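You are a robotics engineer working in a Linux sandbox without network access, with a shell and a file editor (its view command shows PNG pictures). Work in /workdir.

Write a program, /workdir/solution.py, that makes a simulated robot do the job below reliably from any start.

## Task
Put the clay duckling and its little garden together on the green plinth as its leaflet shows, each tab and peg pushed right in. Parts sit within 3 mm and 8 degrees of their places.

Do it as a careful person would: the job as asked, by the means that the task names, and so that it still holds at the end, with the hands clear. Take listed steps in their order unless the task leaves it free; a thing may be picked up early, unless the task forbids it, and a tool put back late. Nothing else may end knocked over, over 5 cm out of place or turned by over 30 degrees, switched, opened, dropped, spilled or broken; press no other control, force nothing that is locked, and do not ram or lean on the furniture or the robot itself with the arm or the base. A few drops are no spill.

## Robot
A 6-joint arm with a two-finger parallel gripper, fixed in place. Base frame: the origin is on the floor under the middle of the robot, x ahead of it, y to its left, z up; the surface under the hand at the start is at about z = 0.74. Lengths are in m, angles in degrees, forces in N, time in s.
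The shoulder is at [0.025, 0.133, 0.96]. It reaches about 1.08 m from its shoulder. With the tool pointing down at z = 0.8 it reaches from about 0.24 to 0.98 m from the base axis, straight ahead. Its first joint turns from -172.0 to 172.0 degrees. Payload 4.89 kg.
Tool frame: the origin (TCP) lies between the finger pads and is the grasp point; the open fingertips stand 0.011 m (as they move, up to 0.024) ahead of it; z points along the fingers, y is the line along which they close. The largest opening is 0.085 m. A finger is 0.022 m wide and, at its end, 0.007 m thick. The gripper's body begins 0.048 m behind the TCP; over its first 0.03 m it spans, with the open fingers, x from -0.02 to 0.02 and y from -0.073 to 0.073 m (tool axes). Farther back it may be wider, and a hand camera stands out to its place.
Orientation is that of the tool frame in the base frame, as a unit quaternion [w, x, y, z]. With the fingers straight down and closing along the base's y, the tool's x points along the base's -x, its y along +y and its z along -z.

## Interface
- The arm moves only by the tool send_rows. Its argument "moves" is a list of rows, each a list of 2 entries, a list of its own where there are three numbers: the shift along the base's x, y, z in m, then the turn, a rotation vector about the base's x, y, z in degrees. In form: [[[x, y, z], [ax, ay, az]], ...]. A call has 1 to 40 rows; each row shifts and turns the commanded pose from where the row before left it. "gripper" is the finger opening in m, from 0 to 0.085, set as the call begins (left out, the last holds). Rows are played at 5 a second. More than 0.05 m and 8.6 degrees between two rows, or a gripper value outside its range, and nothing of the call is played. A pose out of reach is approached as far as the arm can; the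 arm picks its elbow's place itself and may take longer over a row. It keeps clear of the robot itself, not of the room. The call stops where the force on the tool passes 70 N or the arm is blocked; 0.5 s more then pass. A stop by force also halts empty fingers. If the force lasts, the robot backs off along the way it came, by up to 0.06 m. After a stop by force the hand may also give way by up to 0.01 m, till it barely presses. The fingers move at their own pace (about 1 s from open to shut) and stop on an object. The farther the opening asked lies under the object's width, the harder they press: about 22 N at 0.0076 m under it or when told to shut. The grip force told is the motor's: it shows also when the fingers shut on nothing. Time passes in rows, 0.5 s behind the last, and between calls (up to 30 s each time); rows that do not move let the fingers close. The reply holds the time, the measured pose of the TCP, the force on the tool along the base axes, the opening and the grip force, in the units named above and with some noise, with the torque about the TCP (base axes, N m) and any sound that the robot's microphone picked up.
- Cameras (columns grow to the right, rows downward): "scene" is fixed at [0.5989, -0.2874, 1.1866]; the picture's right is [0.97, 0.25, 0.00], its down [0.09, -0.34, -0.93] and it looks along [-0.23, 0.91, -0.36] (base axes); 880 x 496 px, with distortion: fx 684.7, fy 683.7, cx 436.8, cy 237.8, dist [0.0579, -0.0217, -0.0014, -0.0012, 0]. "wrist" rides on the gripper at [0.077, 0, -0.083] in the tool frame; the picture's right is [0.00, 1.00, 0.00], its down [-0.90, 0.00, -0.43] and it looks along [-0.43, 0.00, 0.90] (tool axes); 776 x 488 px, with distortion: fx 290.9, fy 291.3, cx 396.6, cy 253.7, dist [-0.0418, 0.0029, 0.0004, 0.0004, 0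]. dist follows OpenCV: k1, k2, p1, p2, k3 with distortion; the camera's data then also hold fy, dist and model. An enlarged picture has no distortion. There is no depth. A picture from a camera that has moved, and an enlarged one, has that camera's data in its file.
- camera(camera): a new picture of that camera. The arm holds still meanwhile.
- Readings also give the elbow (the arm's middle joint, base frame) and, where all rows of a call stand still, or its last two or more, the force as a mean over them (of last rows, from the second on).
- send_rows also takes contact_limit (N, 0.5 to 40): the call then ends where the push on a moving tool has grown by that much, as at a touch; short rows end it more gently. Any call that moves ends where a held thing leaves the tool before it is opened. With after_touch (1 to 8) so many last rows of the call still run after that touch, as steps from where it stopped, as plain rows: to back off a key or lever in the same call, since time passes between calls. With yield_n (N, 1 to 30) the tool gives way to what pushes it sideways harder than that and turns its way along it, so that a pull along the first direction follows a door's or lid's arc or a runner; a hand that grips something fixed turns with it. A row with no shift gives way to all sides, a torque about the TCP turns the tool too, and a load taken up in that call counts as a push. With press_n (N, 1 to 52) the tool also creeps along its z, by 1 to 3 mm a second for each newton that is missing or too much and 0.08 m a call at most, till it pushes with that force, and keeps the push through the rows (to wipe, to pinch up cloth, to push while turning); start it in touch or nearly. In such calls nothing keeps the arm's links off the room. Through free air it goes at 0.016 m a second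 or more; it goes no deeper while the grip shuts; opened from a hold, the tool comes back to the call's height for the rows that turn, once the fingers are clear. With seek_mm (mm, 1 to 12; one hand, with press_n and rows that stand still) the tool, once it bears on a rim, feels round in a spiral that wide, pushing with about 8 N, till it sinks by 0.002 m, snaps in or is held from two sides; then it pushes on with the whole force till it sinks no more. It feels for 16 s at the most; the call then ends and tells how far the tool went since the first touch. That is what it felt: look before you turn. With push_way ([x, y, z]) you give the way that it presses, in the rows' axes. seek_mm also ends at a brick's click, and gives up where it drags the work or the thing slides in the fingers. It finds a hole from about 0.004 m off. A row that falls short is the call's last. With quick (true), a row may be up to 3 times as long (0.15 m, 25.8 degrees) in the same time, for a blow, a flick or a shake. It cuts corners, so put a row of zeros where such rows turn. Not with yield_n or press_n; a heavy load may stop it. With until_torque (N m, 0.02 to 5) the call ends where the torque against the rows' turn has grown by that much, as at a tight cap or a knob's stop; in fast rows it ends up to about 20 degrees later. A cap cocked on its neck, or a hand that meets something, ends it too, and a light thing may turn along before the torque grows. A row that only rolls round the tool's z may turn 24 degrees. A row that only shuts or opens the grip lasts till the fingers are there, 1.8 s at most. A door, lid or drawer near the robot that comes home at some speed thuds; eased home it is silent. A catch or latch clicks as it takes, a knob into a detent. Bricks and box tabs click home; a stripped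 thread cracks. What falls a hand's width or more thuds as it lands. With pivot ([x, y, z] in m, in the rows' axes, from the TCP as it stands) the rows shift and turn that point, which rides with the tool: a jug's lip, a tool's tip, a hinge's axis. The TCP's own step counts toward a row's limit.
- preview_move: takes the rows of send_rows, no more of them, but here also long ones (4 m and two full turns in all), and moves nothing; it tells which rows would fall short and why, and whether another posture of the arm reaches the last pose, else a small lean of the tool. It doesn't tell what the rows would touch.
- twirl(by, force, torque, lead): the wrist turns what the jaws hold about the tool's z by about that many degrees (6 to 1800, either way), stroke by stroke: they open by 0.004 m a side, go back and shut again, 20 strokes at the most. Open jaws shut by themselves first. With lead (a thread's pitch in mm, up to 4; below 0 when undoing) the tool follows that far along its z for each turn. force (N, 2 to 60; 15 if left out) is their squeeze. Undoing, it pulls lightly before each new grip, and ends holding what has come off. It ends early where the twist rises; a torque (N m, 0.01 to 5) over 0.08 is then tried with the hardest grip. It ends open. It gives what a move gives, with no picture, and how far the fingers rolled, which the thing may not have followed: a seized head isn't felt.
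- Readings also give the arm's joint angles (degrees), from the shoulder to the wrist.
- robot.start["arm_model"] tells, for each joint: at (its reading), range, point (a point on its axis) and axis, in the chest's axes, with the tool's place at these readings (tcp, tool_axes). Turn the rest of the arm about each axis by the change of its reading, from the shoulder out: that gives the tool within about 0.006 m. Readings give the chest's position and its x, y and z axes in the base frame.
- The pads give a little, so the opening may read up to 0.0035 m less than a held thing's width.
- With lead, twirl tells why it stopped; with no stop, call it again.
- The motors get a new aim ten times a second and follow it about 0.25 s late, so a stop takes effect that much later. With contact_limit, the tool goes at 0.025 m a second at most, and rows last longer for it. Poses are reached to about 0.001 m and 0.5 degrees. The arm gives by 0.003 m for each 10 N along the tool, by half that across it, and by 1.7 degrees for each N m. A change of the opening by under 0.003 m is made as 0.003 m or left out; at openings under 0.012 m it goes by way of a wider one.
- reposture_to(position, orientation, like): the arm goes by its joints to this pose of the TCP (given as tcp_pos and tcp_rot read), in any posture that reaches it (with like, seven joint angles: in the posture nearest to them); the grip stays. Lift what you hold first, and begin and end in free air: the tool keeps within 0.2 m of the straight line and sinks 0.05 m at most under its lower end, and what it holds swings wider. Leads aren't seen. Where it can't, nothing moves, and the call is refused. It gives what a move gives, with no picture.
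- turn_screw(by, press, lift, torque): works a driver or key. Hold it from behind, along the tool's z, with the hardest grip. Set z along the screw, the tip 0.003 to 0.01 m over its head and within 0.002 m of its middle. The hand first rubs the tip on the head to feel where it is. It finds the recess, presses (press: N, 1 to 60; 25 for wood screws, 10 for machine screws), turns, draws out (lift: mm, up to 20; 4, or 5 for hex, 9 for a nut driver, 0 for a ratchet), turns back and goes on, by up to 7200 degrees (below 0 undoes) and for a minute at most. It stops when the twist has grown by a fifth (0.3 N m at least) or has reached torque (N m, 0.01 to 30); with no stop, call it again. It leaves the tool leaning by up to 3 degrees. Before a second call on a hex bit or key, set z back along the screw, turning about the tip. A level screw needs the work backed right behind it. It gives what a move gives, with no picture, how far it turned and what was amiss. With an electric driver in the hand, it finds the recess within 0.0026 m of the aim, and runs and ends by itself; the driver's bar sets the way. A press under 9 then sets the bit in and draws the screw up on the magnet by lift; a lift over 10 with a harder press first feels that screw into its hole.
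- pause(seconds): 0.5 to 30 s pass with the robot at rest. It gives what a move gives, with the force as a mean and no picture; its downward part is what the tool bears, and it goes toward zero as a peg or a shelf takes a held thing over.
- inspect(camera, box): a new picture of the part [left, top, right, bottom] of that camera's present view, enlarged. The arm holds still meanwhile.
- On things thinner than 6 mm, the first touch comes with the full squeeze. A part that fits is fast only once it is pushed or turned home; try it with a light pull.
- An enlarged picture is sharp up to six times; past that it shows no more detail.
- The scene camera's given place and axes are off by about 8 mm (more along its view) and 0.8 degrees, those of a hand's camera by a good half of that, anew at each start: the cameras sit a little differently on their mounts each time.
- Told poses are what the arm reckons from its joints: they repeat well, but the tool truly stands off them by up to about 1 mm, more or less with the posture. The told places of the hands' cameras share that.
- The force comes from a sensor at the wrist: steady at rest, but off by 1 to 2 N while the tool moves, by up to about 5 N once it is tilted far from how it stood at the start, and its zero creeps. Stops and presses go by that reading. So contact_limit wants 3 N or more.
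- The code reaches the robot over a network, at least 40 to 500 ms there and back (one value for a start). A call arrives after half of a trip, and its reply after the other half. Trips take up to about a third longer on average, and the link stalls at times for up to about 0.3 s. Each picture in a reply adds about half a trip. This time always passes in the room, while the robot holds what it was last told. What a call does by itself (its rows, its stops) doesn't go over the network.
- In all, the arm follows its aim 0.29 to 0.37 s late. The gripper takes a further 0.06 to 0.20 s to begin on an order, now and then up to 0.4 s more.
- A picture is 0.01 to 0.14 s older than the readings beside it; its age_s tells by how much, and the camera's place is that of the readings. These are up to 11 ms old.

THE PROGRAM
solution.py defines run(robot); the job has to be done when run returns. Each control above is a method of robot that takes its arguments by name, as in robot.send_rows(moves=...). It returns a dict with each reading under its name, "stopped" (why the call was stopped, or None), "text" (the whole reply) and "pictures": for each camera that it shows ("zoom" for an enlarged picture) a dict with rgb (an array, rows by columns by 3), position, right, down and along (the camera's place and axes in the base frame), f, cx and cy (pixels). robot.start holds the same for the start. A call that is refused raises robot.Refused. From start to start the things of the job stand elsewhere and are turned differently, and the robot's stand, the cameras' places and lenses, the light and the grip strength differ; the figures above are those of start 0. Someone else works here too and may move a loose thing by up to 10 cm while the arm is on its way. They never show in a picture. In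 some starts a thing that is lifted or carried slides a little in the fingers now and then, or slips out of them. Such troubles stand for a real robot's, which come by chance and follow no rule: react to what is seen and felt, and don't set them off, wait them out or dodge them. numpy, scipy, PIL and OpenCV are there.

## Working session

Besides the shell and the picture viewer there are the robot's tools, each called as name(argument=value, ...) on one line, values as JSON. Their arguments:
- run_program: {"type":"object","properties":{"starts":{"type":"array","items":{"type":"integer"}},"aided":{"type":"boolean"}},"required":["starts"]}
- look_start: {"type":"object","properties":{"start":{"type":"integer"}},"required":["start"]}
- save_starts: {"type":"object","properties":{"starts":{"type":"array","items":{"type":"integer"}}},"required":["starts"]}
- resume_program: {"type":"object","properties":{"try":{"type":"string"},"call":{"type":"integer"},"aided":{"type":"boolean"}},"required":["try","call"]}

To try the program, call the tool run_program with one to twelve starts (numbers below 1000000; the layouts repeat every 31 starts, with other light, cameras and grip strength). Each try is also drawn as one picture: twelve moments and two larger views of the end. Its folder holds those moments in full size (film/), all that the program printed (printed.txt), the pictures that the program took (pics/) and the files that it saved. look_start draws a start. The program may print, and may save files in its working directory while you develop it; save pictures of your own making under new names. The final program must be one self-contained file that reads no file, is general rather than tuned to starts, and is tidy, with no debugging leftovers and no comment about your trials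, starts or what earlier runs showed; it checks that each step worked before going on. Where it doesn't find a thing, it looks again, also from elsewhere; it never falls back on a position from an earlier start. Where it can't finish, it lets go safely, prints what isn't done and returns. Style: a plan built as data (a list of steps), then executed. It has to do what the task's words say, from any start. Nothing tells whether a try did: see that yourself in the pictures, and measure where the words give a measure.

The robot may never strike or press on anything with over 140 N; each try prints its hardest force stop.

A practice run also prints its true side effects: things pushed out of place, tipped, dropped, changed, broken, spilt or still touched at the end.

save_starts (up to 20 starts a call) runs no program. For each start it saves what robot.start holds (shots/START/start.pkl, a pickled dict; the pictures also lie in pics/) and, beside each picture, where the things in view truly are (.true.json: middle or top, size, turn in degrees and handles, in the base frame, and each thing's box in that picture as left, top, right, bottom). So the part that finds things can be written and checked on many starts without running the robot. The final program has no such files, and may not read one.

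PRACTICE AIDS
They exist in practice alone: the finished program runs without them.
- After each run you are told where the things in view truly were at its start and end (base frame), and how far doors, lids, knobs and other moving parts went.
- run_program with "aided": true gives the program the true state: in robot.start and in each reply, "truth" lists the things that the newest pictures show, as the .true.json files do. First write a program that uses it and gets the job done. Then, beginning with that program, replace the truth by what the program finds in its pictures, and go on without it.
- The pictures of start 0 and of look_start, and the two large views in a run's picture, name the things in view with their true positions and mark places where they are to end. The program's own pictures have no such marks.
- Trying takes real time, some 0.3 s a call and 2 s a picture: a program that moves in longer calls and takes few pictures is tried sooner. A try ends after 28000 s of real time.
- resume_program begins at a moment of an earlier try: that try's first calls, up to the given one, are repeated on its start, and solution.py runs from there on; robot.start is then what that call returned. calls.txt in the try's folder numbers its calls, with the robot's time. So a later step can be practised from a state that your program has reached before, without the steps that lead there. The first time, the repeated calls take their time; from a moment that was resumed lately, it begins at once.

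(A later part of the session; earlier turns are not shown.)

```bash
cd /workdir && ls src dev && wc -l src/*.py && cat dev/cfg.py && cat src/a_head.py src/c_kit.py
```

```text
dev:
base0.py
build.py
cfg.py
ed.py
exp_base.py
exp_wing.py
fit_beak.pkl
fit_bobble.pkl
fit_body.pkl
fit_collar.pkl
fit_egg.pkl
fit_foot.pkl
fit_hat.pkl
fit_head.pkl
fit_tail.pkl
fit_toadstool.pkl
fit_tulip.pkl
fit_wing.pkl
fitparts.py
fitplinth.py
harness.py
kin0.py
lg.py
main.py
mat0.pkl
mock.py
mount0.pkl
near.py
params.py
params2.py
refit.py
replay.py
rr.py
scene0.pkl
scene1.pkl
scene10.pkl
scene11.pkl
scene12.pkl
scene13.pkl
scene14.pkl
scene15.pkl
scene2.pkl
scene3.pkl
scene4.pkl
scene5.pkl
scene6.pkl
scene7.pkl
scene8.pkl
scene9.pkl
scenes.py
show.py
tools.py

src:
a_head.py
b0_paint.py
b_shape.py
c_kit.py
d_vision.py
e_search.py
f_kin.py
g_room.py
h_arm.py
i_shop.py
j_grasp.py
k_build.py
   102 src/a_head.py
    34 src/b0_paint.py
   134 src/b_shape.py
   198 src/c_kit.py
   166 src/d_vision.py
   164 src/e_search.py
    91 src/f_kin.py
    80 src/g_room.py
   112 src/h_arm.py
   313 src/i_shop.py
   119 src/j_grasp.py
   425 src/k_build.py
  1938 total
only=['hat','bobble']
patch=open('/workdir/dev/exp_wing.py').read()
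"""Builds the clay duckling and its garden on the green plinth, in the order of the leaflet.

Every part is known by its shape.  Shapes are fitted to the edges in the pictures, on the table
and again in the hand; grips and arm paths are chosen against a model of all that stands around;
each part is then felt into its hole, pushed home and checked by sight.

Poses are 4 x 4 matrices in the base frame (m).  The kit's measures are written in mm.
"""
import copy
import itertools
from collections import namedtuple
from functools import cache, cached_property

import cv2
import numpy as np
from scipy.spatial import ConvexHull
from scipy.spatial.distance import cdist
from scipy.spatial.transform import Rotation

MM = 1e-3
X, Y, Z = np.eye(3)


# ---------------------------------------------------------------- geometry

def unit(v):
    v = np.asarray(v, float)
    return v / np.maximum(np.linalg.norm(v, axis=-1, keepdims=True), 1e-12)


def pose(rotation=None, at=(0, 0, 0)):
    T = np.eye(4)
    if rotation is not None:
        T[:3, :3] = rotation
    T[:3, 3] = at
    return T


def shift(v):
    return pose(None, v)


def turn(axis, degrees, about=(0, 0, 0)):
    R = Rotation.from_rotvec(unit(axis) * np.radians(degrees)).as_matrix()
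    return pose(R, np.asarray(about) - R @ about)


def inv(T):
    return np.linalg.inv(T)


def frames(y, z, at):
    """A stack of poses with these z axes and origins, and y axes as near to the given ones as can be."""
    x = unit(np.cross(y, z))
    T = np.tile(np.eye(4), (*x.shape[:-1], 1, 1))
    T[..., :3, 0], T[..., :3, 1], T[..., :3, 2], T[..., :3, 3] = x, np.cross(unit(z), x), unit(z), at
    return T


def apply(T, points):
    """The points as moved by a pose, or by each of a stack of poses."""
    return points @ T[..., :3, :3].swapaxes(-1, -2) + (T[:3, 3] if T.ndim == 2 else T[:, None, :3, 3])


def rotvec(R):
    return Rotation.from_matrix(R[:3, :3]).as_rotvec()


def nudge(x):
    """The pose for six small numbers: a shift and a rotation vector."""
    return pose(Rotation.from_rotvec(x[3:]).as_matrix(), x[:3])


def angle(a, b):
    return np.degrees(np.arccos(np.clip(unit(a) @ unit(b), -1, 1)))


def turn_between(A, B):
    return np.degrees(np.linalg.norm(rotvec(A[:3, :3].T @ B[:3, :3])))


def heading(degrees):
    a = np.radians(degrees)
    return np.stack([np.cos(a), np.sin(a), 0 * a], -1)


def bearing(v):
    return np.degrees(np.arctan2(v[1], v[0]))


def align(a, b):
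    """The least rotation that takes direction a to direction b."""
    axis = np.cross(unit(a), unit(b))
    if np.linalg.norm(axis) < 1e-9:
        axis = np.cross(a, X if abs(unit(a)[0]) < 0.9 else Y)
    return turn(axis, angle(a, b))


def ball_points(n):
    k = np.arange(n) + 0.5
    z, a = 1 - 2 * k / n, np.pi * (1 + 5 ** 0.5) * k
    return np.c_[np.sqrt(1 - z * z) * np.cos(a), np.sqrt(1 - z * z) * np.sin(a), z]


# ---------------------------------------------------------------- the kit

def tab(length):
    return 'wood', prism((5.4, 1.7, 0), (9.1, 4.1, 3), (9.1, 4.1, length))


def peg(length):
    return 'wood', lathe([(1.3, 0), (2.55, 3), (2.55, length)], 12)


def rounded(width, depth, radius, z):
    quarter = np.radians(np.linspace(0, 90, 7))
    return np.vstack([np.c_[sx * (width / 2 - radius) + radius * np.cos(quarter + k * np.pi / 2),
                            sy * (depth / 2 - radius) + radius * np.sin(quarter + k * np.pi / 2), np.full(7, z)]
                      for k, (sx, sy) in enumerate(((1, 1), (-1, 1), (-1, -1), (1, -1)))])


def facing(azimuth, elevation, origin):
    """A frame whose z looks that way and whose x is level."""
    return shift(origin) @ turn(Z, azimuth + 90) @ turn(X, 90 - elevation)


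def post_hole(top):
    return [('dark', slot(*SOCKET) + [0, 0, top], Z), ('dark', slot(*SOCKET), -Z)]


class Part:
    """A part of the kit.  Its z points out of its hole, its x along the width of its tab.

    It is best gripped by the pieces of its main paint, unless other points are given.  It fits its place in so many
    turns about z; if it is blind, only its underside shows how it is turned.  Rests are the ways up in which it lies.
    """

    def __init__(self, name, paint, pieces, marks=(), grip=None, turns=1, rests=(), blind=False):
        self.name, self.paint, self.shape = name, paint, Shape(pieces, marks)
        self.grip = MM * (np.vstack([points for own, points in pieces if own == paint]) if grip is None else grip)
        self.stems = [MM * points for own, points in pieces if own == 'wood']
        self.rests = unit(np.reshape(rests, (-1, 3)))
        self.turns = np.array([turn(Z, 360 * k / turns) for k in range(turns)])
        self.round, self.blind = turns > 2, blind

    @cached_property
    def beads(self):
        return self.shape.beads(self.shape.speckle(300)[0])

    @cached_property
    def spots(self):
        """Points on its surface and on its marks, with their normals, paints and areas."""
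        spots = self.shape.speckle(300)
        for paint, line, normals in self.shape.marks:
            points = (line[::len(line) // 4] + line.mean(0)) / 2
            more = points, np.tile(unit(normals.mean(0)), (4, 1)), [PAINT_NAMES.index(paint)] * 4, [50 * MM ** 2] * 4
            spots = [np.concatenate(pair) for pair in zip(spots, more)]
        return spots

    def at_rest(self, T):
        return any(angle(S[:3, :3] @ up, T[2, :3]) < 12 for up in self.rests for S in self.turns)

    def turn_between(self, A, B):
        """The angle between two of its poses, as far as it shows."""
        if self.round or self.blind:
            return angle(A[:3, 2], B[:3, 2])
        return min(turn_between(A, B @ S) for S in self.turns)


class Thing:
    """A part somewhere in the room, with how well it matched the pictures and whether it was seen from near."""

    def __init__(self, part, T):
        self.part, self.pose, self.near = part, T, False
        self.score, self.evidence, self.doubt = 0, 0, None

    @property
    def middle(self):
        return apply(self.pose, self.part.shape.middle)

    def hides(self, eye, points):
        rays = points - eye
        share = np.clip(rays @ (self.middle - eye) / (rays * rays).sum(1), 0, 1)
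        hidden = np.linalg.norm(eye + share[:, None] * rays - self.middle, axis=1) < self.part.shape.radius
        if hidden.any():
            back = inv(self.pose)
            hidden[hidden] = self.part.shape.hides(apply(back, eye), apply(back, points[hidden]))
        return hidden


FOOT_HOLES = [shift([side * 17, -26, 22]) @ turn(Z, side * 16) for side in (-1, 1)]
PEG_HOLES = {'toadstool': (-56, -30, 22), 'egg': (56, -30, 22), 'tulip': (58, 42, 22)}
BODY_HOLES = [facing(azimuth, elevation, (0, 0, 21.5)) for azimuth, elevation in ((90, 35), (0, 30), (180, 30))]
BEAK_HOLE = facing(-90, 18.5, (0, -20.6, 17.4))
POST_TOP, SOCKET = 123, (10.6, 6.6)

PLINTH = Part('plinth', 'green', [
    ('green', np.vstack([rounded(154, 116, 16, z) for z in (0, 22)])),
    ('wood', prism((10, 6, 22), (10, 6, POST_TOP - 4), (6, 2.5, POST_TOP)) + [0, 10, 0])],
    [('dark', circle(*at, 2.9), Z) for at in PEG_HOLES.values()]
    + [('dark', apply(hole, slot(9.7, 4.7)), Z) for hole in FOOT_HOLES] + [('green', rounded(154, 116, 16, 22), Z)])
FOOT = Part('foot', 'orange', [
    tab(15), ('orange', np.vstack([blob([0, 4, 16.9], [6.8, 6.9, 6.4], 100), blob([0, -3.5, 17.3], [8, 6.9, 6.8], 100)])),
    ('orange', blob([0, -6.9, 16.7], [11.4, 7.7, 6], 100)), ('orange', blob([0, -10.6, 17.2], [5.8, 4.6, 4.6], 80)),
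    *[('orange', blob([x, -7.7, 16.6], [5.3, 5.5, 5.2], 80)) for x in (-6.4, 6.4)]],
    rests=[(0, 0.7, 0.71), (-0.24, 0.72, 0.65), (-0.14, 0.26, -0.96)])
TULIP = Part('tulip', 'purple', [
    peg(13), ('leaf', lathe([(6.1, 11.8), (6.5, 13.7), (3.2, 17.6)])), ('leaf', lathe([(2.9, 13), (2.9, 41)], 12)),
    ('purple', lathe([(3.1, 38.7), (8.1, 42.4), (9.3, 47.7), (9.2, 54.2), (6.7, 59.2)]))],
    turns=24, rests=[(0, 1, 0.07)])
EGG = Part('egg', 'mint', [
    peg(13), ('mint', lathe([(5.4, 11.9), (9.6, 16), (11, 23.6), (9.2, 32.1), (5, 38.2), (2.1, 40)]))],
    turns=24, rests=[(0, 0.97, -0.24), Z])
TOADSTOOL = Part('toadstool', 'red', [
    peg(13), ('cream', lathe([(6.2, 11.8), (7.1, 15), (5.9, 32)])),
    ('red', lathe([(12.3, 31.2), (13.6, 34.5), (10.6, 41.2), (7, 43.8), (2, 45)]))],
    turns=24, rests=[(0, 0.92, 0.39), Z])
BODY = Part('body', 'white', [
    ('white', lathe([(16.5, 0), (20.5, 3.7), (23.1, 7.4), (25.5, 12.4), (26.7, 18.4), (26.7, 23.9), (26, 29.4),
                     (24.1, 35), (21.4, 39.6), (18.3, 42.8), (15.7, 44.9), (13.6, 46)], 40))],
    post_hole(46) + [('dark', *on_ball(slot(9.6, 4.5), hole, (0, 0, 23), 26.8)) for hole in BODY_HOLES]
    + [('belly', *on_ball(circle(0, 0, 0, 9.7), facing(-90, -6, (0, 0, 23)), (0, 0, 23), 26.9))],
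    rests=[Z])
TAIL = Part('tail', 'white', [
    tab(18), ('white', lathe([(2.6, 14.9), (5.8, 17.3), (7.2, 20.4), (7.5, 24.5), (6.5, 28.5), (3.3, 36.5), (1.3, 38.9)]))],
    turns=2, rests=[(0, 0.97, 0.25)])
WING = Part('wing', 'white', [
    tab(18), ('white', blob([0, 0, 28.1], [11.5, 6.5, 13.6])), ('white', blob([0, 0, 40.1], [3.6, 3.7, 6], 60)),
    *[('white', blob([x, 0, 37], [3.1, 3.6, 6], 60)) for x in (-7.9, 7.9)]],
    grip=np.array([[11.3, 0, 28.6], [-11.3, 0, 28.6], [0, 6.4, 28.1], [0, -6.4, 28.1]]),
    turns=2, rests=[(0.3, 0.95, 0.12), (-0.25, 0.96, 0.11), (0.1, 0.97, -0.21), (-0.2, 0.97, -0.12)])
COLLAR = Part('collar', 'blue', [
    ('blue', lathe([(18.3, 0), (19, 1), (19, 6.3), (16.6, 8.6)], 32)), ('blue', blob([0, -21.1, 3.5], [3.5, 3, 3.6], 60)),
    *[('blue', blob([x, -20, 3.5], [7.7, 3.9, 5], 60)) for x in (-6.3, 6.3)]],
    post_hole(8.6), rests=[Z])
HEAD = Part('head', 'white', [
    ('white', lathe([(13.2, 0), (16.5, 2.9), (18.8, 5.8), (20.8, 9.7), (21.6, 14.4), (21.7, 18.7), (21.2, 23.1),
                     (19.4, 27.4), (16.8, 31), (14.1, 33.5), (10.5, 36)], 40) * [1, 0.955, 1])],
    post_hole(36) + [('dark', *on_ball(slot(9.6, 4.8), BEAK_HOLE, (0, 0, 18), 21))]
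    + [('dark', *on_ball(circle(0, 0, 0, 2.2, 8), facing(a, 23.7, (0, 0, 18)), (0, 0, 18), 21.1)) for a in (-119.5, -60.5)],
    rests=[Z])
BEAK = Part('beak', 'yellow', [
    tab(15), ('yellow', lathe([(4.3, 14), (8, 15.5), (9.5, 18.7), (9, 23.8), (7.6, 27.5), (5.2, 29.5), (1.8, 30.9)])
              * [1, 0.63, 1])],
    turns=2, rests=[(0.06, 0.97, 0.22)])
HAT = Part('hat', 'red', [
    ('red', lathe([(21, 0), (22, 1.9), (21.2, 3.9)], 32)), ('yellow', lathe([(15, 3), (15, 8.3)], 32)),
    ('red', lathe([(14.5, 3), (14, 19.1), (13.3, 20.4), (9, 23)], 32))],
    [('dark', circle(0, 0, 23, 2.8), Z)], grip=lathe([(14.3, 13)], 48), turns=2, rests=[Z], blind=True)
BOBBLE = Part('bobble', 'pink', [peg(9), ('pink', blob([0, 0, 15.5], [8.6, 8.6, 8.5], 240))],
              turns=24, rests=[(0, 0.89, 0.46), Z])
LOOSE_PARTS = [FOOT, TULIP, EGG, TOADSTOOL, BODY, TAIL, WING, COLLAR, HEAD, BEAK, HAT, BOBBLE]


def board(name, paint, width, depth, height):
    top = slot(width, depth, 1) + [0, 0, height]
    return Part(name, paint, [(paint, prism((width, depth, 0), (width, depth, height)))], [(paint, top, Z)], turns=2)


TABLE = 0.74
MAT = Part('mat', 'mat', [('mat', prism((640, 300, -0.2), (640, 300, 0)))])
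BLOCKS = [board('slotted block', 'block', 180, 116, 20), board('drilled block', 'block', 204, 56, 20)]
LEAFLET = Part('leaflet', 'white', [('white', prism((420, 1, 0), (420, 1, 300)))])
LEAN = turn(X, -30) @ shift([0, 0, 5 * MM])
# low and high corners in the mat's frame (m): two walls, then the other kit with its leaflet
FURNITURE = np.array([[[-1, -2, -1], [-0.333, 2, 2]], [[-2, 0.36, -1], [2, 1, 2]],
                      [[0.36, -0.145, -1], [1, 0.15, 0.025]], [[0.39, -0.135, -1], [1, 0.15, 0.09]],
                      [[0.57, -0.1, -1], [1, 0.4, 0.3]], [[0.43, 0.16, -1], [1, 0.4, 0.3]]])
WORK_AREA = np.array([[-0.334, -0.42, -1], [0.385, 0.29, 1]])

# A step puts a part on a seat in its host's frame; depth is the way from the first touch to the seat (m).
Step = namedtuple('Step', 'name part host seat depth')


def into(name, part, host, mouth, depth):
    """The step that sinks a part so deep into a hole (mm)."""
    seat = mouth @ shift(-depth * Z)
    return Step(name, part, host, pose(seat[:3, :3], seat[:3, 3] * MM), depth * MM)


def onto_post(part, height):
    return into(part.name, part, PLINTH, shift([0, 10, POST_TOP]), POST_TOP - height)


PLAN = [
    into('left foot', FOOT, PLINTH, FOOT_HOLES[0], 12),
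    into('right foot', FOOT, PLINTH, FOOT_HOLES[1], 12),
    into('toadstool', TOADSTOOL, PLINTH, shift(PEG_HOLES['toadstool']), 12),
    into('tulip', TULIP, PLINTH, shift(PEG_HOLES['tulip']), 12),
    into('egg', EGG, PLINTH, shift(PEG_HOLES['egg']), 12),
    onto_post(BODY, 22),
    into('tail', TAIL, BODY, BODY_HOLES[0] @ shift(28 * Z), 14),
    into('right wing', WING, BODY, BODY_HOLES[1] @ shift(27.6 * Z), 14),
    into('left wing', WING, BODY, BODY_HOLES[2] @ shift(27.6 * Z), 14),
    onto_post(COLLAR, 69.3),
    onto_post(HEAD, 78),
    into('beak', BEAK, HEAD, BEAK_HOLE, 11.5),
    onto_post(HAT, 114),
    into('bobble', BOBBLE, HAT, shift(23 * Z), 7),
]
```

```bash
cd /workdir && cat src/j_grasp.py
```

```text
# ---------------------------------------------------------------- choosing a grip

# The tool's pose in the part's frame, the width gripped, how much wider the fingers come, the part's goal.
Grasp = namedtuple('Grasp', 'pose width slack goal cost')
PAD, STANDOFF, HOVER = 11 * MM, 35 * MM, 7 * MM
LETTING_GO = 4.5 * MM


def short_of(value, enough, scale):
    return (np.maximum(enough - value, 0) / scale) ** 2


def pinches(thing, points, rough=False):
    """Tool poses in the part's frame that pinch these points across level lines or its own axis; widths and costs.

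    A rough pinch closes over the part's middle, however askew the points are that it meets.
    """
    ring, down = heading(np.arange(0, 360, 7.5)), -thing.pose[2, :3]
    axes = ring if abs(down[2]) > 0.996 else np.vstack([ring, ring @ thing.pose[:3, :3]])
    reach = axes @ points.T
    weights = [np.exp((side - side.max(1)[:, None]) / (0.3 * MM)) for side in (-reach, reach)]
    contacts = np.stack([w @ points / w.sum(1)[:, None] for w in weights], 1)
    skew = np.degrees(np.arccos(np.clip((unit(contacts[:, 1] - contacts[:, 0]) * axes).sum(1), -1, 1)))
    wobble = (skew / 25) ** 2 if rough else np.where(skew < 20, (skew / 12) ** 2 + (skew / 13) ** 4, np.inf)
    if rough:
        middle = thing.part.shape.middle
        contacts = middle + ((contacts - middle) * axes[:, None]).sum(2, keepdims=True) * axes[:, None]
    usable = np.flatnonzero((wobble < np.inf) & (abs(axes @ down) < 0.6))
    k, lean, across, deep = map(np.ravel, np.meshgrid(usable, np.radians(np.arange(-67.5, 68, 7.5)),
                                                      np.array([-7.6, -6.4, -4, 0, 4, 6.4, 7.6]) * MM,
                                                      np.array([1.6, 2.4, 3.2, 4.3, 6, 10]) * MM))
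    y, width, middle = axes[k], np.ptp(reach, axis=1)[k], contacts[k].mean(1)
    level = unit(np.cross(y, down))
    z = np.cos(lean)[:, None] * np.cross(level, y) + np.sin(lean)[:, None] * level
    x, half = np.cross(y, z), contacts[k, 1] - middle
    ahead = deep + abs((half * z).sum(1))
    margins = np.array([deep, PAD - abs(across) - abs((half * x).sum(1))])
    cost = short_of(margins, 6 * MM, 1.8 * MM).sum(0) + wobble[k] + 10 * abs(across)
    firm = (margins[1] > 2 * MM) & (margins.sum(0) > 6 * MM)
    origins = middle + z * (ahead - fingertip(width))[:, None] - x * across[:, None]
    return frames(y[firm], z[firm], origins[firm]), width[firm], cost[firm]


def makeshifts(thing):
    """Pinches that only serve to move the part: by its stem, or anyhow over its middle."""
    kinds = [pinches(thing, stem) for stem in thing.part.stems] + [pinches(thing, thing.part.shape.points, True)]
    G, width, cost = map(np.concatenate, zip(*kinds))
    return G, width, cost + 5


def misgivings(G, part, spurned):
    """The cost of pinches for being like those that went wrong before."""
    cost = np.zeros(len(G))
    for old in spurned:
        unlike = np.inf
        for S in part.turns @ old:
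            turned = 2 - abs(G[:, :3, 1] @ S[:3, 1]) - G[:, :3, 2] @ S[:3, 2]
            unlike = np.minimum(unlike, turned / 0.2 + ((G[:, :3, 3] - S[:3, 3]) ** 2).sum(1) / (12 * MM) ** 2)
        cost += 3 * np.exp(-unlike)
    return cost


def awkwardness(T):
    """The cost of tool poses for their lean and for joints near their ends."""
    spare = spare_range(joints_for(T))
    return np.where(spare > 3, 1.2 * (1 + T[:, 2, 2]) + short_of(spare, 15, 8), np.inf)


def tightness(gap):
    return np.where(gap > 0.4 * MM, short_of(gap, 3.5 * MM, 2 * MM), np.inf)


def picks(thing, pinched, obstacles, spurned=()):
    """Those of the pinches that can take the thing from where it lies: poses, widths, slacks and costs."""
    G, width, cost = pinched
    T = thing.pose @ G
    rows = np.flatnonzero(hand_bottom(T, width) > obstacles.level)
    G, T, width = G[rows], T[rows], width[rows]
    cost = cost[rows] + np.maximum(awkwardness(T), awkwardness(T @ shift(-STANDOFF * Z)))
    tight = np.full((2, len(T)), np.inf)
    slacks = np.array([4.5, 9]) * MM
    own = Obstacles(0, [], [moved(np.pad(thing.part.spots[0][:150], ((0, 0), (0, 1))), thing.pose)])
    rows = np.flatnonzero(cost < np.inf)
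    for k, slack in enumerate(slacks):
        tight[k, rows] = tightness(obstacles.gap(T[rows], width[rows], slack, STANDOFF)) + 0.7 * (k == 0)
        rows = rows[tight[k, rows] < np.inf]
    cost = cost + tight.min(0) + misgivings(G, thing.part, spurned)
    rows = np.flatnonzero(cost < np.inf)
    rows = rows[own.gap(T[rows], width[rows], 0, STANDOFF) > -0.8 * MM]
    return G[rows], width[rows], slacks[tight.argmin(0)[rows]], cost[rows]


def best_grasp(picked, goals, surcharges, depth, obstacles, allowance=0.0):
    """The cheapest of the picks for putting the part at one of the goals, coming from so far out along its z."""
    G, width, slack, cost = picked
    best, surcharges = Grasp(None, 0, 0, None, np.inf), np.broadcast_to(surcharges, len(goals))
    kinds = np.unique(goals[:, 2].round(5), axis=0, return_inverse=True)[1]
    for alike in sorted((np.flatnonzero(kinds == k) for k in set(kinds)), key=lambda j: surcharges[j].min()):
        if not len(G) or surcharges[alike].min() + cost.min() > best.cost:
            break
        low = tightness(hand_bottom(goals[alike[0]] @ G, width, LETTING_GO) - obstacles.level + allowance)
        usable = np.flatnonzero(cost + low + surcharges[alike].min() < best.cost)
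        bounds = np.array([(cost + low)[usable] + surcharges[j] + awkwardness(goals[j] @ G[usable]) for j in alike])
        order = np.argsort(bounds, axis=None)[:min((bounds < best.cost).sum(), 40000)]
        for start in range(0, len(order), 400):
            j, k = np.unravel_index(order[start:start + 400], bounds.shape)
            total, j, k = bounds[j, k], alike[j], usable[k]
            if total[0] + 0.1 > best.cost:
                break
            total += tightness(obstacles.gap(goals[j] @ G[k], width[k], LETTING_GO, STANDOFF) + allowance) - low[k]
            free = total < np.inf
            before = (goals[j] @ shift((depth + HOVER) * Z) @ G[k])[free]
            total[free] += tightness(obstacles.gap(before, width[k][free]) + allowance - 1.5 * MM) + 0.2 * awkwardness(before)
            if total.min() < best.cost:
                j, k = j[total.argmin()], k[total.argmin()]
                best = Grasp(G[k], width[k], slack[k], goals[j], total.min())
    return None if best.pose is None else best
```

```bash
cd /workdir && cat src/k_build.py
```

```text
# ---------------------------------------------------------------- handling the parts

def lying(part, attitude, spot):
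    """The part's pose in that attitude, with its middle over a spot and its lowest point on the table."""
    T = pose(attitude[:3, :3])
    middle = apply(T, part.shape.middle)
    return shift([spot[0] - middle[0], spot[1] - middle[1], TABLE - apply(T, part.shape.points)[:, 2].min()]) @ T


class Handler(Workplace):
    """Chooses grips, takes parts, sees how they sit in the fingers and lays them down.

    The retreat is the pose to draw back to if something goes wrong in a narrow place.
    """
    PIVOTS = [np.eye(4)] + [turn(Y, a) for a in (-30, -14, 14, 30)] + [turn(a, b) for a in (X, Z) for b in (-14, 14)]
    EMPTY = 2.5 * MM

    def __init__(self, robot):
        super().__init__(robot)
        self.grasp = self.width = self.lay_up = self.retreat = None
        self.spurned, self.clearness = [], 0

    def host(self, step):
        return next(t for t in [self.plinth, *self.built] if t.part is step.host)

    def goals(self, step):
        return self.host(step).pose @ step.seat @ step.part.turns

    # ------------------------------------------------------------ planning

    def clearings(self, thing):
        """The three roomiest spots on the table."""
        grid = np.array([[x, y, 0] for x in np.arange(-0.16, 0.29, 0.04) for y in np.arange(-0.26, 0.01, 0.04)])
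        spots = apply(self.mat.pose, grid)
        balls = self.obstacles([thing]).balls
        room = (cdist(spots[:, :2], balls[:, :2]) - balls[:, 3]).min(1)
        room[np.any([t.part.shape.depth(apply(inv(t.pose), spots + MM * Z)) < 0 for t in [self.plinth, *self.blocks]], 0)] = 0
        merit, chosen = np.minimum(room, 0.13) - 0.1 * np.linalg.norm(grid - [0.08, -0.16, 0], axis=1), []
        for _ in range(3):
            chosen.append(spots[merit.argmax()])
            merit[np.linalg.norm(spots - chosen[-1], axis=1) < 0.06] -= 0.03
        return chosen

    def onward_costs(self, step, laid, obstacles):
        """For poses of the step's part on the table that differ only in place and heading: the cost of going on."""
        things = [Thing(step.part, T) for T in laid[:24:8]]
        picked = [picks(thing, pinches(thing, step.part.grip), obstacles) for thing in things]
        grasp = best_grasp([*map(np.concatenate, zip(*picked))], self.goals(step), 0, step.depth, obstacles)
        if grasp is None:
            return np.full(len(laid), 40.0)
        T = laid @ grasp.pose
        gap = obstacles.gap(T, grasp.width, grasp.slack, STANDOFF)
        costs = awkwardness(T) + awkwardness(T @ shift(-STANDOFF * Z)) + tightness(gap)
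        return np.minimum(grasp.cost + costs - min(costs.min(), 40), 40)

    def stages(self, thing, up, step=None):
        """Poses for laying down a part that lay with that side up, and what each costs with a view to the step."""
        part, obstacles, spots = thing.part, self.obstacles([thing]), self.clearings(thing)
        due = step is not None and part is step.part
        rests = [min(part.turns[:, :3, :3] @ rest, key=lambda r: angle(r, up)) for rest in part.rests]
        goals, costs = [], []
        for rest in [up] + [rest for rest in rests if due and angle(rest, up) > 8]:
            laid = np.array([lying(part, turn(Z, yaw) @ align(rest, Z), spot) for spot in spots for yaw in range(0, 360, 15)])
            onward = self.onward_costs(step, laid, obstacles) if due else np.zeros(len(laid))
            for short in [0] + [a for a in (15, 30, 45, 60) if a < angle(rest, up) - 30]:
                tipped = turn(np.cross(up, rest), short) if short else np.eye(4)
                poses = np.array([lying(part, T @ tipped, apply(T, part.shape.middle)) for T in laid])
                for drop in (0, 3, 8):
                    goals.append(shift(drop * MM * Z) @ poses)
                    costs.append(onward + drop / 2 + short / 4 + 1.5 * (rest is not up))
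        return np.concatenate(goals), np.concatenate(costs)

    def grasp_for(self, thing, step):
        """The best grip on a thing: for the step's seat, or for laying it where it is handier or out of the way."""
        obstacles, options = self.obstacles([thing]), []
        stages = cache(lambda: self.stages(thing, thing.pose[2, :3], step))

        def within(cost):
            return any(grasp and grasp.cost < cost for grasp in options)

        picked = picks(thing, pinches(thing, thing.part.grip), obstacles, self.spurned)
        if thing.part is step.part:
            options.append(best_grasp(picked, self.goals(step), 0, step.depth, obstacles))
        if len(picked[0]) and not within(3.5):
            options.append(best_grasp(picked, *stages(), 0, obstacles))
        if not within(11):
            picked = picks(thing, makeshifts(thing), obstacles, self.spurned)
            options.append(best_grasp(picked, *stages(), 0, obstacles))
        return min(filter(None, options), key=lambda grasp: grasp.cost, default=None)

    def choose(self, wanted, step):
        """What to take and how: the wanted thing, or else a neighbour that leaves the fingers no room."""
        for thing in sorted(self.loose, key=lambda t: np.linalg.norm(t.middle - wanted.middle)):
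            if np.linalg.norm(thing.middle - wanted.middle) < 0.08:
                grasp = self.grasp_for(thing, step)
                if grasp is not None:
                    return thing, grasp
        raise Setback(f'the {wanted.part.name} cannot be gripped')

    def as_held(self, goals, surcharges, depth):
        """The best of the goals for the part as it sits in the hand."""
        held = np.array([inv(self.hold)]), np.array([self.width]), np.zeros(1), np.zeros(1)
        return best_grasp(held, goals, surcharges, depth, self.obstacles(), allowance=MM)

    # ------------------------------------------------------------ taking and laying down

    def ground_under(self, thing):
        """The height of the flat top that the thing lies on."""
        tops = [t.pose[2, 3] + t.part.shape.corners[0][:, 2].max() for t in [self.plinth, *self.blocks]
                if t.part.shape.depth(apply(inv(t.pose), (thing.middle * [1, 1, 0] + (TABLE + 0.01) * Z)[None]))[0] < 0]
        return max(tops, default=TABLE)

    def take(self, thing, grasp):
        """Grips the part where a last look shows it; the fingertips feel for the ground if they come near to it."""
        T, noted, name = thing.pose @ grasp.pose, thing.middle, thing.part.name
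        self.grasp, self.lay_up, self.clearness = grasp, thing.pose[2, :3], thing.score
        self.go(T @ shift(-STANDOFF * Z), grasp.width + grasp.slack)
        fit([thing], [(1, 2, 3)], [self.picture('wrist', noted, 0.045)], (3, 2, 1.5, 1, 0.7))
        if thing.score < 0.4 * self.clearness or np.linalg.norm(thing.middle - noted) > 3 * MM:
            raise Setback(f'the {name} is not where it was')
        T = shift((thing.middle - noted) * [1, 1, 0]) @ T
        self.retreat, self.arm.tare = self.arm.aim, self.arm.force
        self.arm.line(T @ shift(-1.5 * MM * Z), 0.004, contact_limit=4)
        if np.linalg.norm((self.arm.pose - T)[:3, 3]) > 4 * MM:
            raise Setback(f'the fingers met something beside the {name}')
        self.arm.line(T, touching=True)
        spare = hand_bottom(T[None], np.array([grasp.width]), grasp.slack)[0] - self.ground_under(thing)
        if spare < 2 * MM:
            self.arm.feel(-Z, max(spare, 0) + 2.5 * MM, 1.2)
            borne = (self.arm.force - self.arm.tare)[2]
            self.arm.move_by((max(spare, 0) + 0.3 * MM * borne) * Z, touching=True)
        self.arm.grip(0)
        if not self.EMPTY < self.arm.opening < grasp.width + 3 * MM:
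            self.arm.grip(grasp.width + grasp.slack)
            raise Setback(f'the fingers missed the {name}')
        self.loose.remove(thing)
        self.held, self.hold = thing, inv(self.arm.pose) @ thing.pose
        self.width = np.clip(grasp.width, self.arm.opening, self.arm.opening + 2 * MM)

    def lift(self):
        """Lifts the held part clear and sees how it sits in the hand."""
        lifts = np.array([shift(0.03 * Z) @ self.arm.aim, self.arm.aim @ shift(-STANDOFF * Z)])
        gaps = self.obstacles().gap(lifts, self.width, held=self.held_beads())
        self.arm.line(lifts[np.minimum(gaps, 6 * MM).argmax()], 0.006)
        self.retreat = None
        if not self.see_hold():
            raise Setback(f'the {self.held.part.name} has turned in the fingers')

    def see_hold(self, views=None):
        """Finds the held part in the views, even if it has turned or slid a little; tells whether that worked."""
        views = views or [self.picture('wrist', self.carried().middle, 0.045)]
        held, trials = self.held, []
        for pivot in self.PIVOTS:
            held.pose = self.arm.pose @ pivot @ self.hold
            fit([held], [(2, 10, 10)], views, (4, 3, 2, 1.5, 1, 0.7))
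            trials.append((held.evidence * (1 if trials else 1.08), held.score, held.pose))
        _, held.score, held.pose = max(trials, key=lambda trial: trial[0])
        seen = held.score > min(0.45, 0.6 * self.clearness)
        if seen:
            self.note_hold()
        return seen

    def note_hold(self):
        """Takes over the pose in which the held part was seen; a turn that doesn't show stays as it was."""
        hold = inv(self.arm.pose) @ self.held.pose
        if self.held.part.blind:
            hold[:3, :3] = (align(self.hold[:3, 2], hold[:3, 2]) @ self.hold)[:3, :3]
        self.hold = hold
        self.carried()

    def read_socket(self):
        """Shows the held part's underside to the fixed camera and notes how the socket in it is turned."""
        camera = View(self.robot.start['pictures']['scene'], self.mounts['scene'])
        spots = apply(self.mat.pose, np.array([*itertools.product((-0.1, 0, 0.1, 0.2), (-0.25, -0.15), (0.09, 0.14, 0.2))]))
        spots = spots[camera.shows(camera.project(spots), 40)]
        k, tilt, aside, spin = map(np.ravel, np.meshgrid(range(len(spots)), np.radians([55, 65, 75, 85]),
                                                         range(-30, 31, 15), np.radians(range(0, 360, 20))))
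        sight = unit(camera.eye - spots[k])
        under = heading(bearing(sight.T) + aside) * np.sin(tilt)[:, None] - np.outer(np.cos(tilt), Z)
        T = frames(np.outer(np.cos(spin), Z) + np.sin(spin)[:, None] * np.cross(Z, under), -under, spots[k]) @ inv(self.hold)
        cost = 6 * (1 - (under * sight).sum(1)) + 3 * spots[k, 2] + np.linalg.norm(camera.eye - spots[k], axis=1)
        cost += awkwardness(T) + np.nan_to_num(abs(joints_for(T) - joints_for(self.arm.aim)).max(1)) / 200
        cost += self.chance.random(len(T)) * min(self.setbacks, 5) * 0.4
        cost[self.obstacles().gap(T, self.width, held=self.held_beads()) < 15 * MM] = np.inf
        if not np.isfinite(cost).any():
            raise Setback(f'there is no place to show the {self.held.part.name}')
        self.go(T[cost.argmin()])
        view = self.picture('scene', self.carried().middle, 0.04)
        fit([self.held], [(5, 2, 2)], [view], (7, 5, 3, 2, 1))
        yaw = socket_turn(self.held, view)
        if yaw is None:
            raise Setback(f'the socket of the {self.held.part.name} is not to be seen')
        socket = inv(self.arm.pose @ self.hold) @ self.held.pose @ turn(Z, yaw)
        self.hold = self.hold @ turn(Z, bearing(socket[:3, 0]))

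    def let_go(self):
        """Opens the fingers a little and draws them back; gives the part, which is loose again."""
        thing, self.held, self.retreat = self.carried(), None, None
        self.loose.append(thing)
        self.arm.grip(self.width + LETTING_GO)
        self.arm.line(self.arm.aim @ shift(-STANDOFF * Z), 0.008)
        return thing

    def lay_down(self, step=None):
        """Lays the held part on a free spot: as it suits the step best, or else just as it was taken."""
        grasp = step and self.as_held(*self.stages(self.held, self.lay_up, step), 0)
        stride = 0.004 if grasp else 0.002
        if not grasp:
            self.hold = inv(self.grasp.pose)
            grasp = self.as_held(*self.stages(self.held, self.lay_up), 0)
        if not grasp:
            raise Setback(f'there is no place to lay the {self.held.part.name}')
        T = grasp.goal @ grasp.pose
        self.go(shift(0.025 * Z) @ T)
        self.retreat, self.arm.tare = self.arm.aim, self.arm.force
        self.arm.line(shift(3 * MM * Z) @ T, stride, contact_limit=3)
        self.arm.feel(-Z, (self.arm.pose - T)[2, 3] + 2.5 * MM, 1.0)
        self.let_go().near = False

    def regain(self, step=None):
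        """Draws back from a narrow place and empties the hand; looks over the table if a part or the plinth is lost."""
        retreat, self.retreat = self.retreat, None
        if retreat is not None or self.held is not None:
            self.arm.line(self.arm.aim if retreat is None else retreat, 0.005)
        if self.held is not None and self.arm.opening < self.EMPTY:
            self.held, self.outdated = None, True
        if self.outdated:
            self.survey()
        if self.held is not None:
            self.lay_down(step if self.see_hold() else None)


# ---------------------------------------------------------------- building

class Builder(Handler):
    """Carries out steps: finds the part, takes it, grips it anew if need be, sets it in and checks its seat."""
    ATTEMPTS = 14
    FUMBLES = [np.eye(4), *[shift(way * MM) for way in (1.6 * Y, -1.6 * Y, 2 * X, -2 * X)], turn(Z, 7), turn(Z, -7)]
    ASKEW = 14

    def seat_error(self, step, thing):
        """How far the part stands out of its seat, how far beside it (m), and by what angle it is turned."""
        seat = self.goals(step)[0]
        x, y, z = apply(inv(seat), thing.middle) - apply(min(step.part.turns, key=lambda S: turn_between(
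            seat @ S, thing.pose)), step.part.shape.middle)
        return z, np.hypot(x, y), step.part.turn_between(thing.pose, seat)

    def seated(self, step, thing):
        out, beside, turned = self.seat_error(step, thing)
        return thing.score > 0.35 and abs(out) < 2.3 * MM and beside < 3 * MM and turned < self.ASKEW

    def sight(self, point):
        """Views of a point on the model from both cameras, with the plinth's pose brought up to date."""
        lower = 0.65 * point + 0.35 * apply(self.plinth.pose, 22 * MM * Z)
        views = [self.picture('wrist', point, 0.06), self.picture('scene', lower, 0.09)]
        if not self.follow(self.plinth, views):
            self.outdated = True
            raise Setback('the plinth is not where it was')
        return views

    def compare(self, step, thing, views):
        """Fits a part and its host together."""
        host = self.host(step)
        fit([thing, host], [(1.5, 6, 6), (0.5, 0.05, 0.3) if host is self.plinth else (1, 0.5, 3)], views,
            (2, 1.5, 1, 0.7, 0.6))

    def sits(self, step, thing, views):
        """Whether the views, or else two more from near, show the part in its seat."""
        noted = inv(self.plinth.pose) @ thing.pose
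        self.compare(step, thing, views)
        if not self.seated(step, thing):
            views = self.examine(thing)
            thing.pose = self.plinth.pose @ noted
            self.compare(step, thing, views)
        return self.seated(step, thing)

    def before_hole(self, step, distance, fumble=np.eye(4)):
        """The tool's pose that holds the part so far before its hole."""
        attitude = self.carried().pose
        goal = min(self.goals(step), key=lambda goal: turn_between(goal, attitude))
        if step.part.round:
            goal = pose((align(attitude[:3, 2], goal[:3, 2]) @ attitude)[:3, :3], goal[:3, 3])
        return goal @ fumble @ shift((step.depth + distance) * Z) @ inv(self.hold)

    def line_up(self, step, grasp):
        """Brings the held part before its hole, looking at both from above and twice from near."""
        approach = inv(self.plinth.pose) @ grasp.goal @ shift((step.depth + 0.022) * Z) @ grasp.pose
        above = np.array([shift(height * Z) @ self.plinth.pose @ approach for height in (0.06, 0.03, 0)])
        self.go(above[np.minimum(self.obstacles().gap(above, self.width, held=self.held_beads()), 8 * MM).argmax()])
        self.sight(apply(grasp.goal, step.depth * Z))
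        self.go(self.plinth.pose @ approach)
        self.retreat = self.arm.aim
        for distance in (5 * MM, 2 * MM):
            views = self.sight(self.carried().pose[:3, 3])
            if self.see_hold(views):
                self.compare(step, self.held, views)
                self.note_hold()
                if self.as_held(self.goals(step), 0, step.depth):
                    self.arm.line(self.before_hole(step, distance), 0.004, contact_limit=4)
                    continue
            raise Setback(f'the {step.part.name} has turned in the fingers')

    def way_in(self, step):
        """The direction of the step's hole, and how hard to push along it without shoving the plinth (N)."""
        inward = -self.goals(step)[0][:3, 2]
        return inward, 7 if inward[2] < -0.9 else 3.2

    def enter(self, step):
        """Feels the held part into the mouth of its hole; if it meets the rim, it is tried a little to each side."""
        (inward, push), way = self.way_in(step), min(step.depth + 2 * MM, 9.5 * MM)
        self.arm.tare = self.arm.force
        for fumble in self.FUMBLES:
            if fumble is not self.FUMBLES[0]:
                self.arm.line(self.before_hole(step, 2 * MM, fumble))
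            gone = self.arm.feel(inward, way, push)
            if gone > way - 2.2 * MM:
                return
            self.arm.move_by(-(gone + 2 * MM) * inward)
        raise Setback(f'the {step.part.name} does not go in')

    def press_home(self, step):
        def way_left():
            return self.seat_error(step, self.carried())[0]

        inward, push = self.way_in(step)
        if way_left() > 15 * MM:
            self.arm.move_by((way_left() - 4 * MM) * inward, 0.005, touching=True, contact_limit=push)
        self.arm.feel(inward, way_left() + 4 * MM, push)
        if way_left() > 3 * MM:
            raise Setback(f'the {step.part.name} does not go right in')

    def attempt(self, step):
        """Makes one move toward the step's end; gives the part once it sits."""
        wanted = self.find(step.part, self.goals(step)[0][:3, 3])
        if self.seated(step, wanted):
            return wanted
        thing, grasp = self.choose(wanted, step)
        out, beside, turned = self.seat_error(step, thing)
        in_hole = thing is wanted and out < step.depth - 2 * MM and beside < 5 * MM
        self.take(thing, grasp)
        outward, way = -self.way_in(step)[0], step.depth - out + 6 * MM
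        if in_hole:
            self.retreat = shift(way * outward) @ self.arm.aim
        if not in_hole or turned > self.ASKEW:
            if in_hole:
                self.arm.feel(outward, way, 12)
            self.lift()
            if thing.part is step.part and thing.part.blind:
                self.read_socket()
            grasp = thing.part is step.part and self.as_held(self.goals(step), 0, step.depth)
            if not grasp:
                return self.lay_down(step)
            self.line_up(step, grasp)
            self.enter(step)
        self.press_home(step)
        self.let_go()
        if not self.sits(step, thing, self.sight(thing.middle)):
            raise Setback(f'the {step.part.name} does not sit right')
        return thing

    def carry_out(self, step):
        """Tries a step till its part sits; tells whether it does."""
        self.setbacks, self.spurned = 0, []
        for _ in range(self.ATTEMPTS):
            try:
                self.regain(step)
                self.grasp = None
                thing = self.attempt(step)
            except (Setback, self.robot.Refused) as setback:
                print(f'{step.name}: {setback}')
                self.setbacks += 1
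                self.spurned += [self.grasp.pose] if self.grasp else []
                continue
            if thing is not None:
                self.loose.remove(thing)
                self.done[step.name] = thing
                return True
        return False

    def review(self):
        """Looks the model over from all sides; a part that has come loose counts as not set in."""
        views = []
        for _ in range(4):
            views.append(self.view_from_near(self.plinth.middle, 0.27, 0.1, 36, views, self.plinth))
        self.follow(self.plinth, views)
        for step in reversed(PLAN):
            threaded = step.depth > 20 * MM
            if not threaded and not self.sits(step, self.done[step.name], views):
                print(f'{step.name}: it has come loose')
                self.loose.append(self.done.pop(step.name))

    def withdraw(self):
        """Lays down what the hand holds and takes it up and away from the model."""
        self.outdated = False
        self.regain()
        if self.mat is not None:
            self.view_from_near(apply(self.mat.pose, self.HUB), 0.36, tilt=0)

    def persist(self, action):
        """Does what isn't a step, with a few tries."""
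        for _ in range(3):
            try:
                return action()
            except (Setback, self.robot.Refused) as setback:
                print(setback)
                self.setbacks += 1

    def open_steps(self):
        return [step for step in PLAN if step.name not in self.done]

    def build(self):
        """Carries out the open steps in their order; tells whether all worked."""
        return all(self.carry_out(step) for step in self.open_steps())


def run(robot):
    builder = Builder(robot)
    if builder.build():
        builder.persist(builder.review)
        builder.build()
    builder.persist(builder.withdraw)
    missing = [step.name for step in builder.open_steps()]
    print(f"Not done: {', '.join(missing)}." if missing else 'The duckling and its garden are built.')
```

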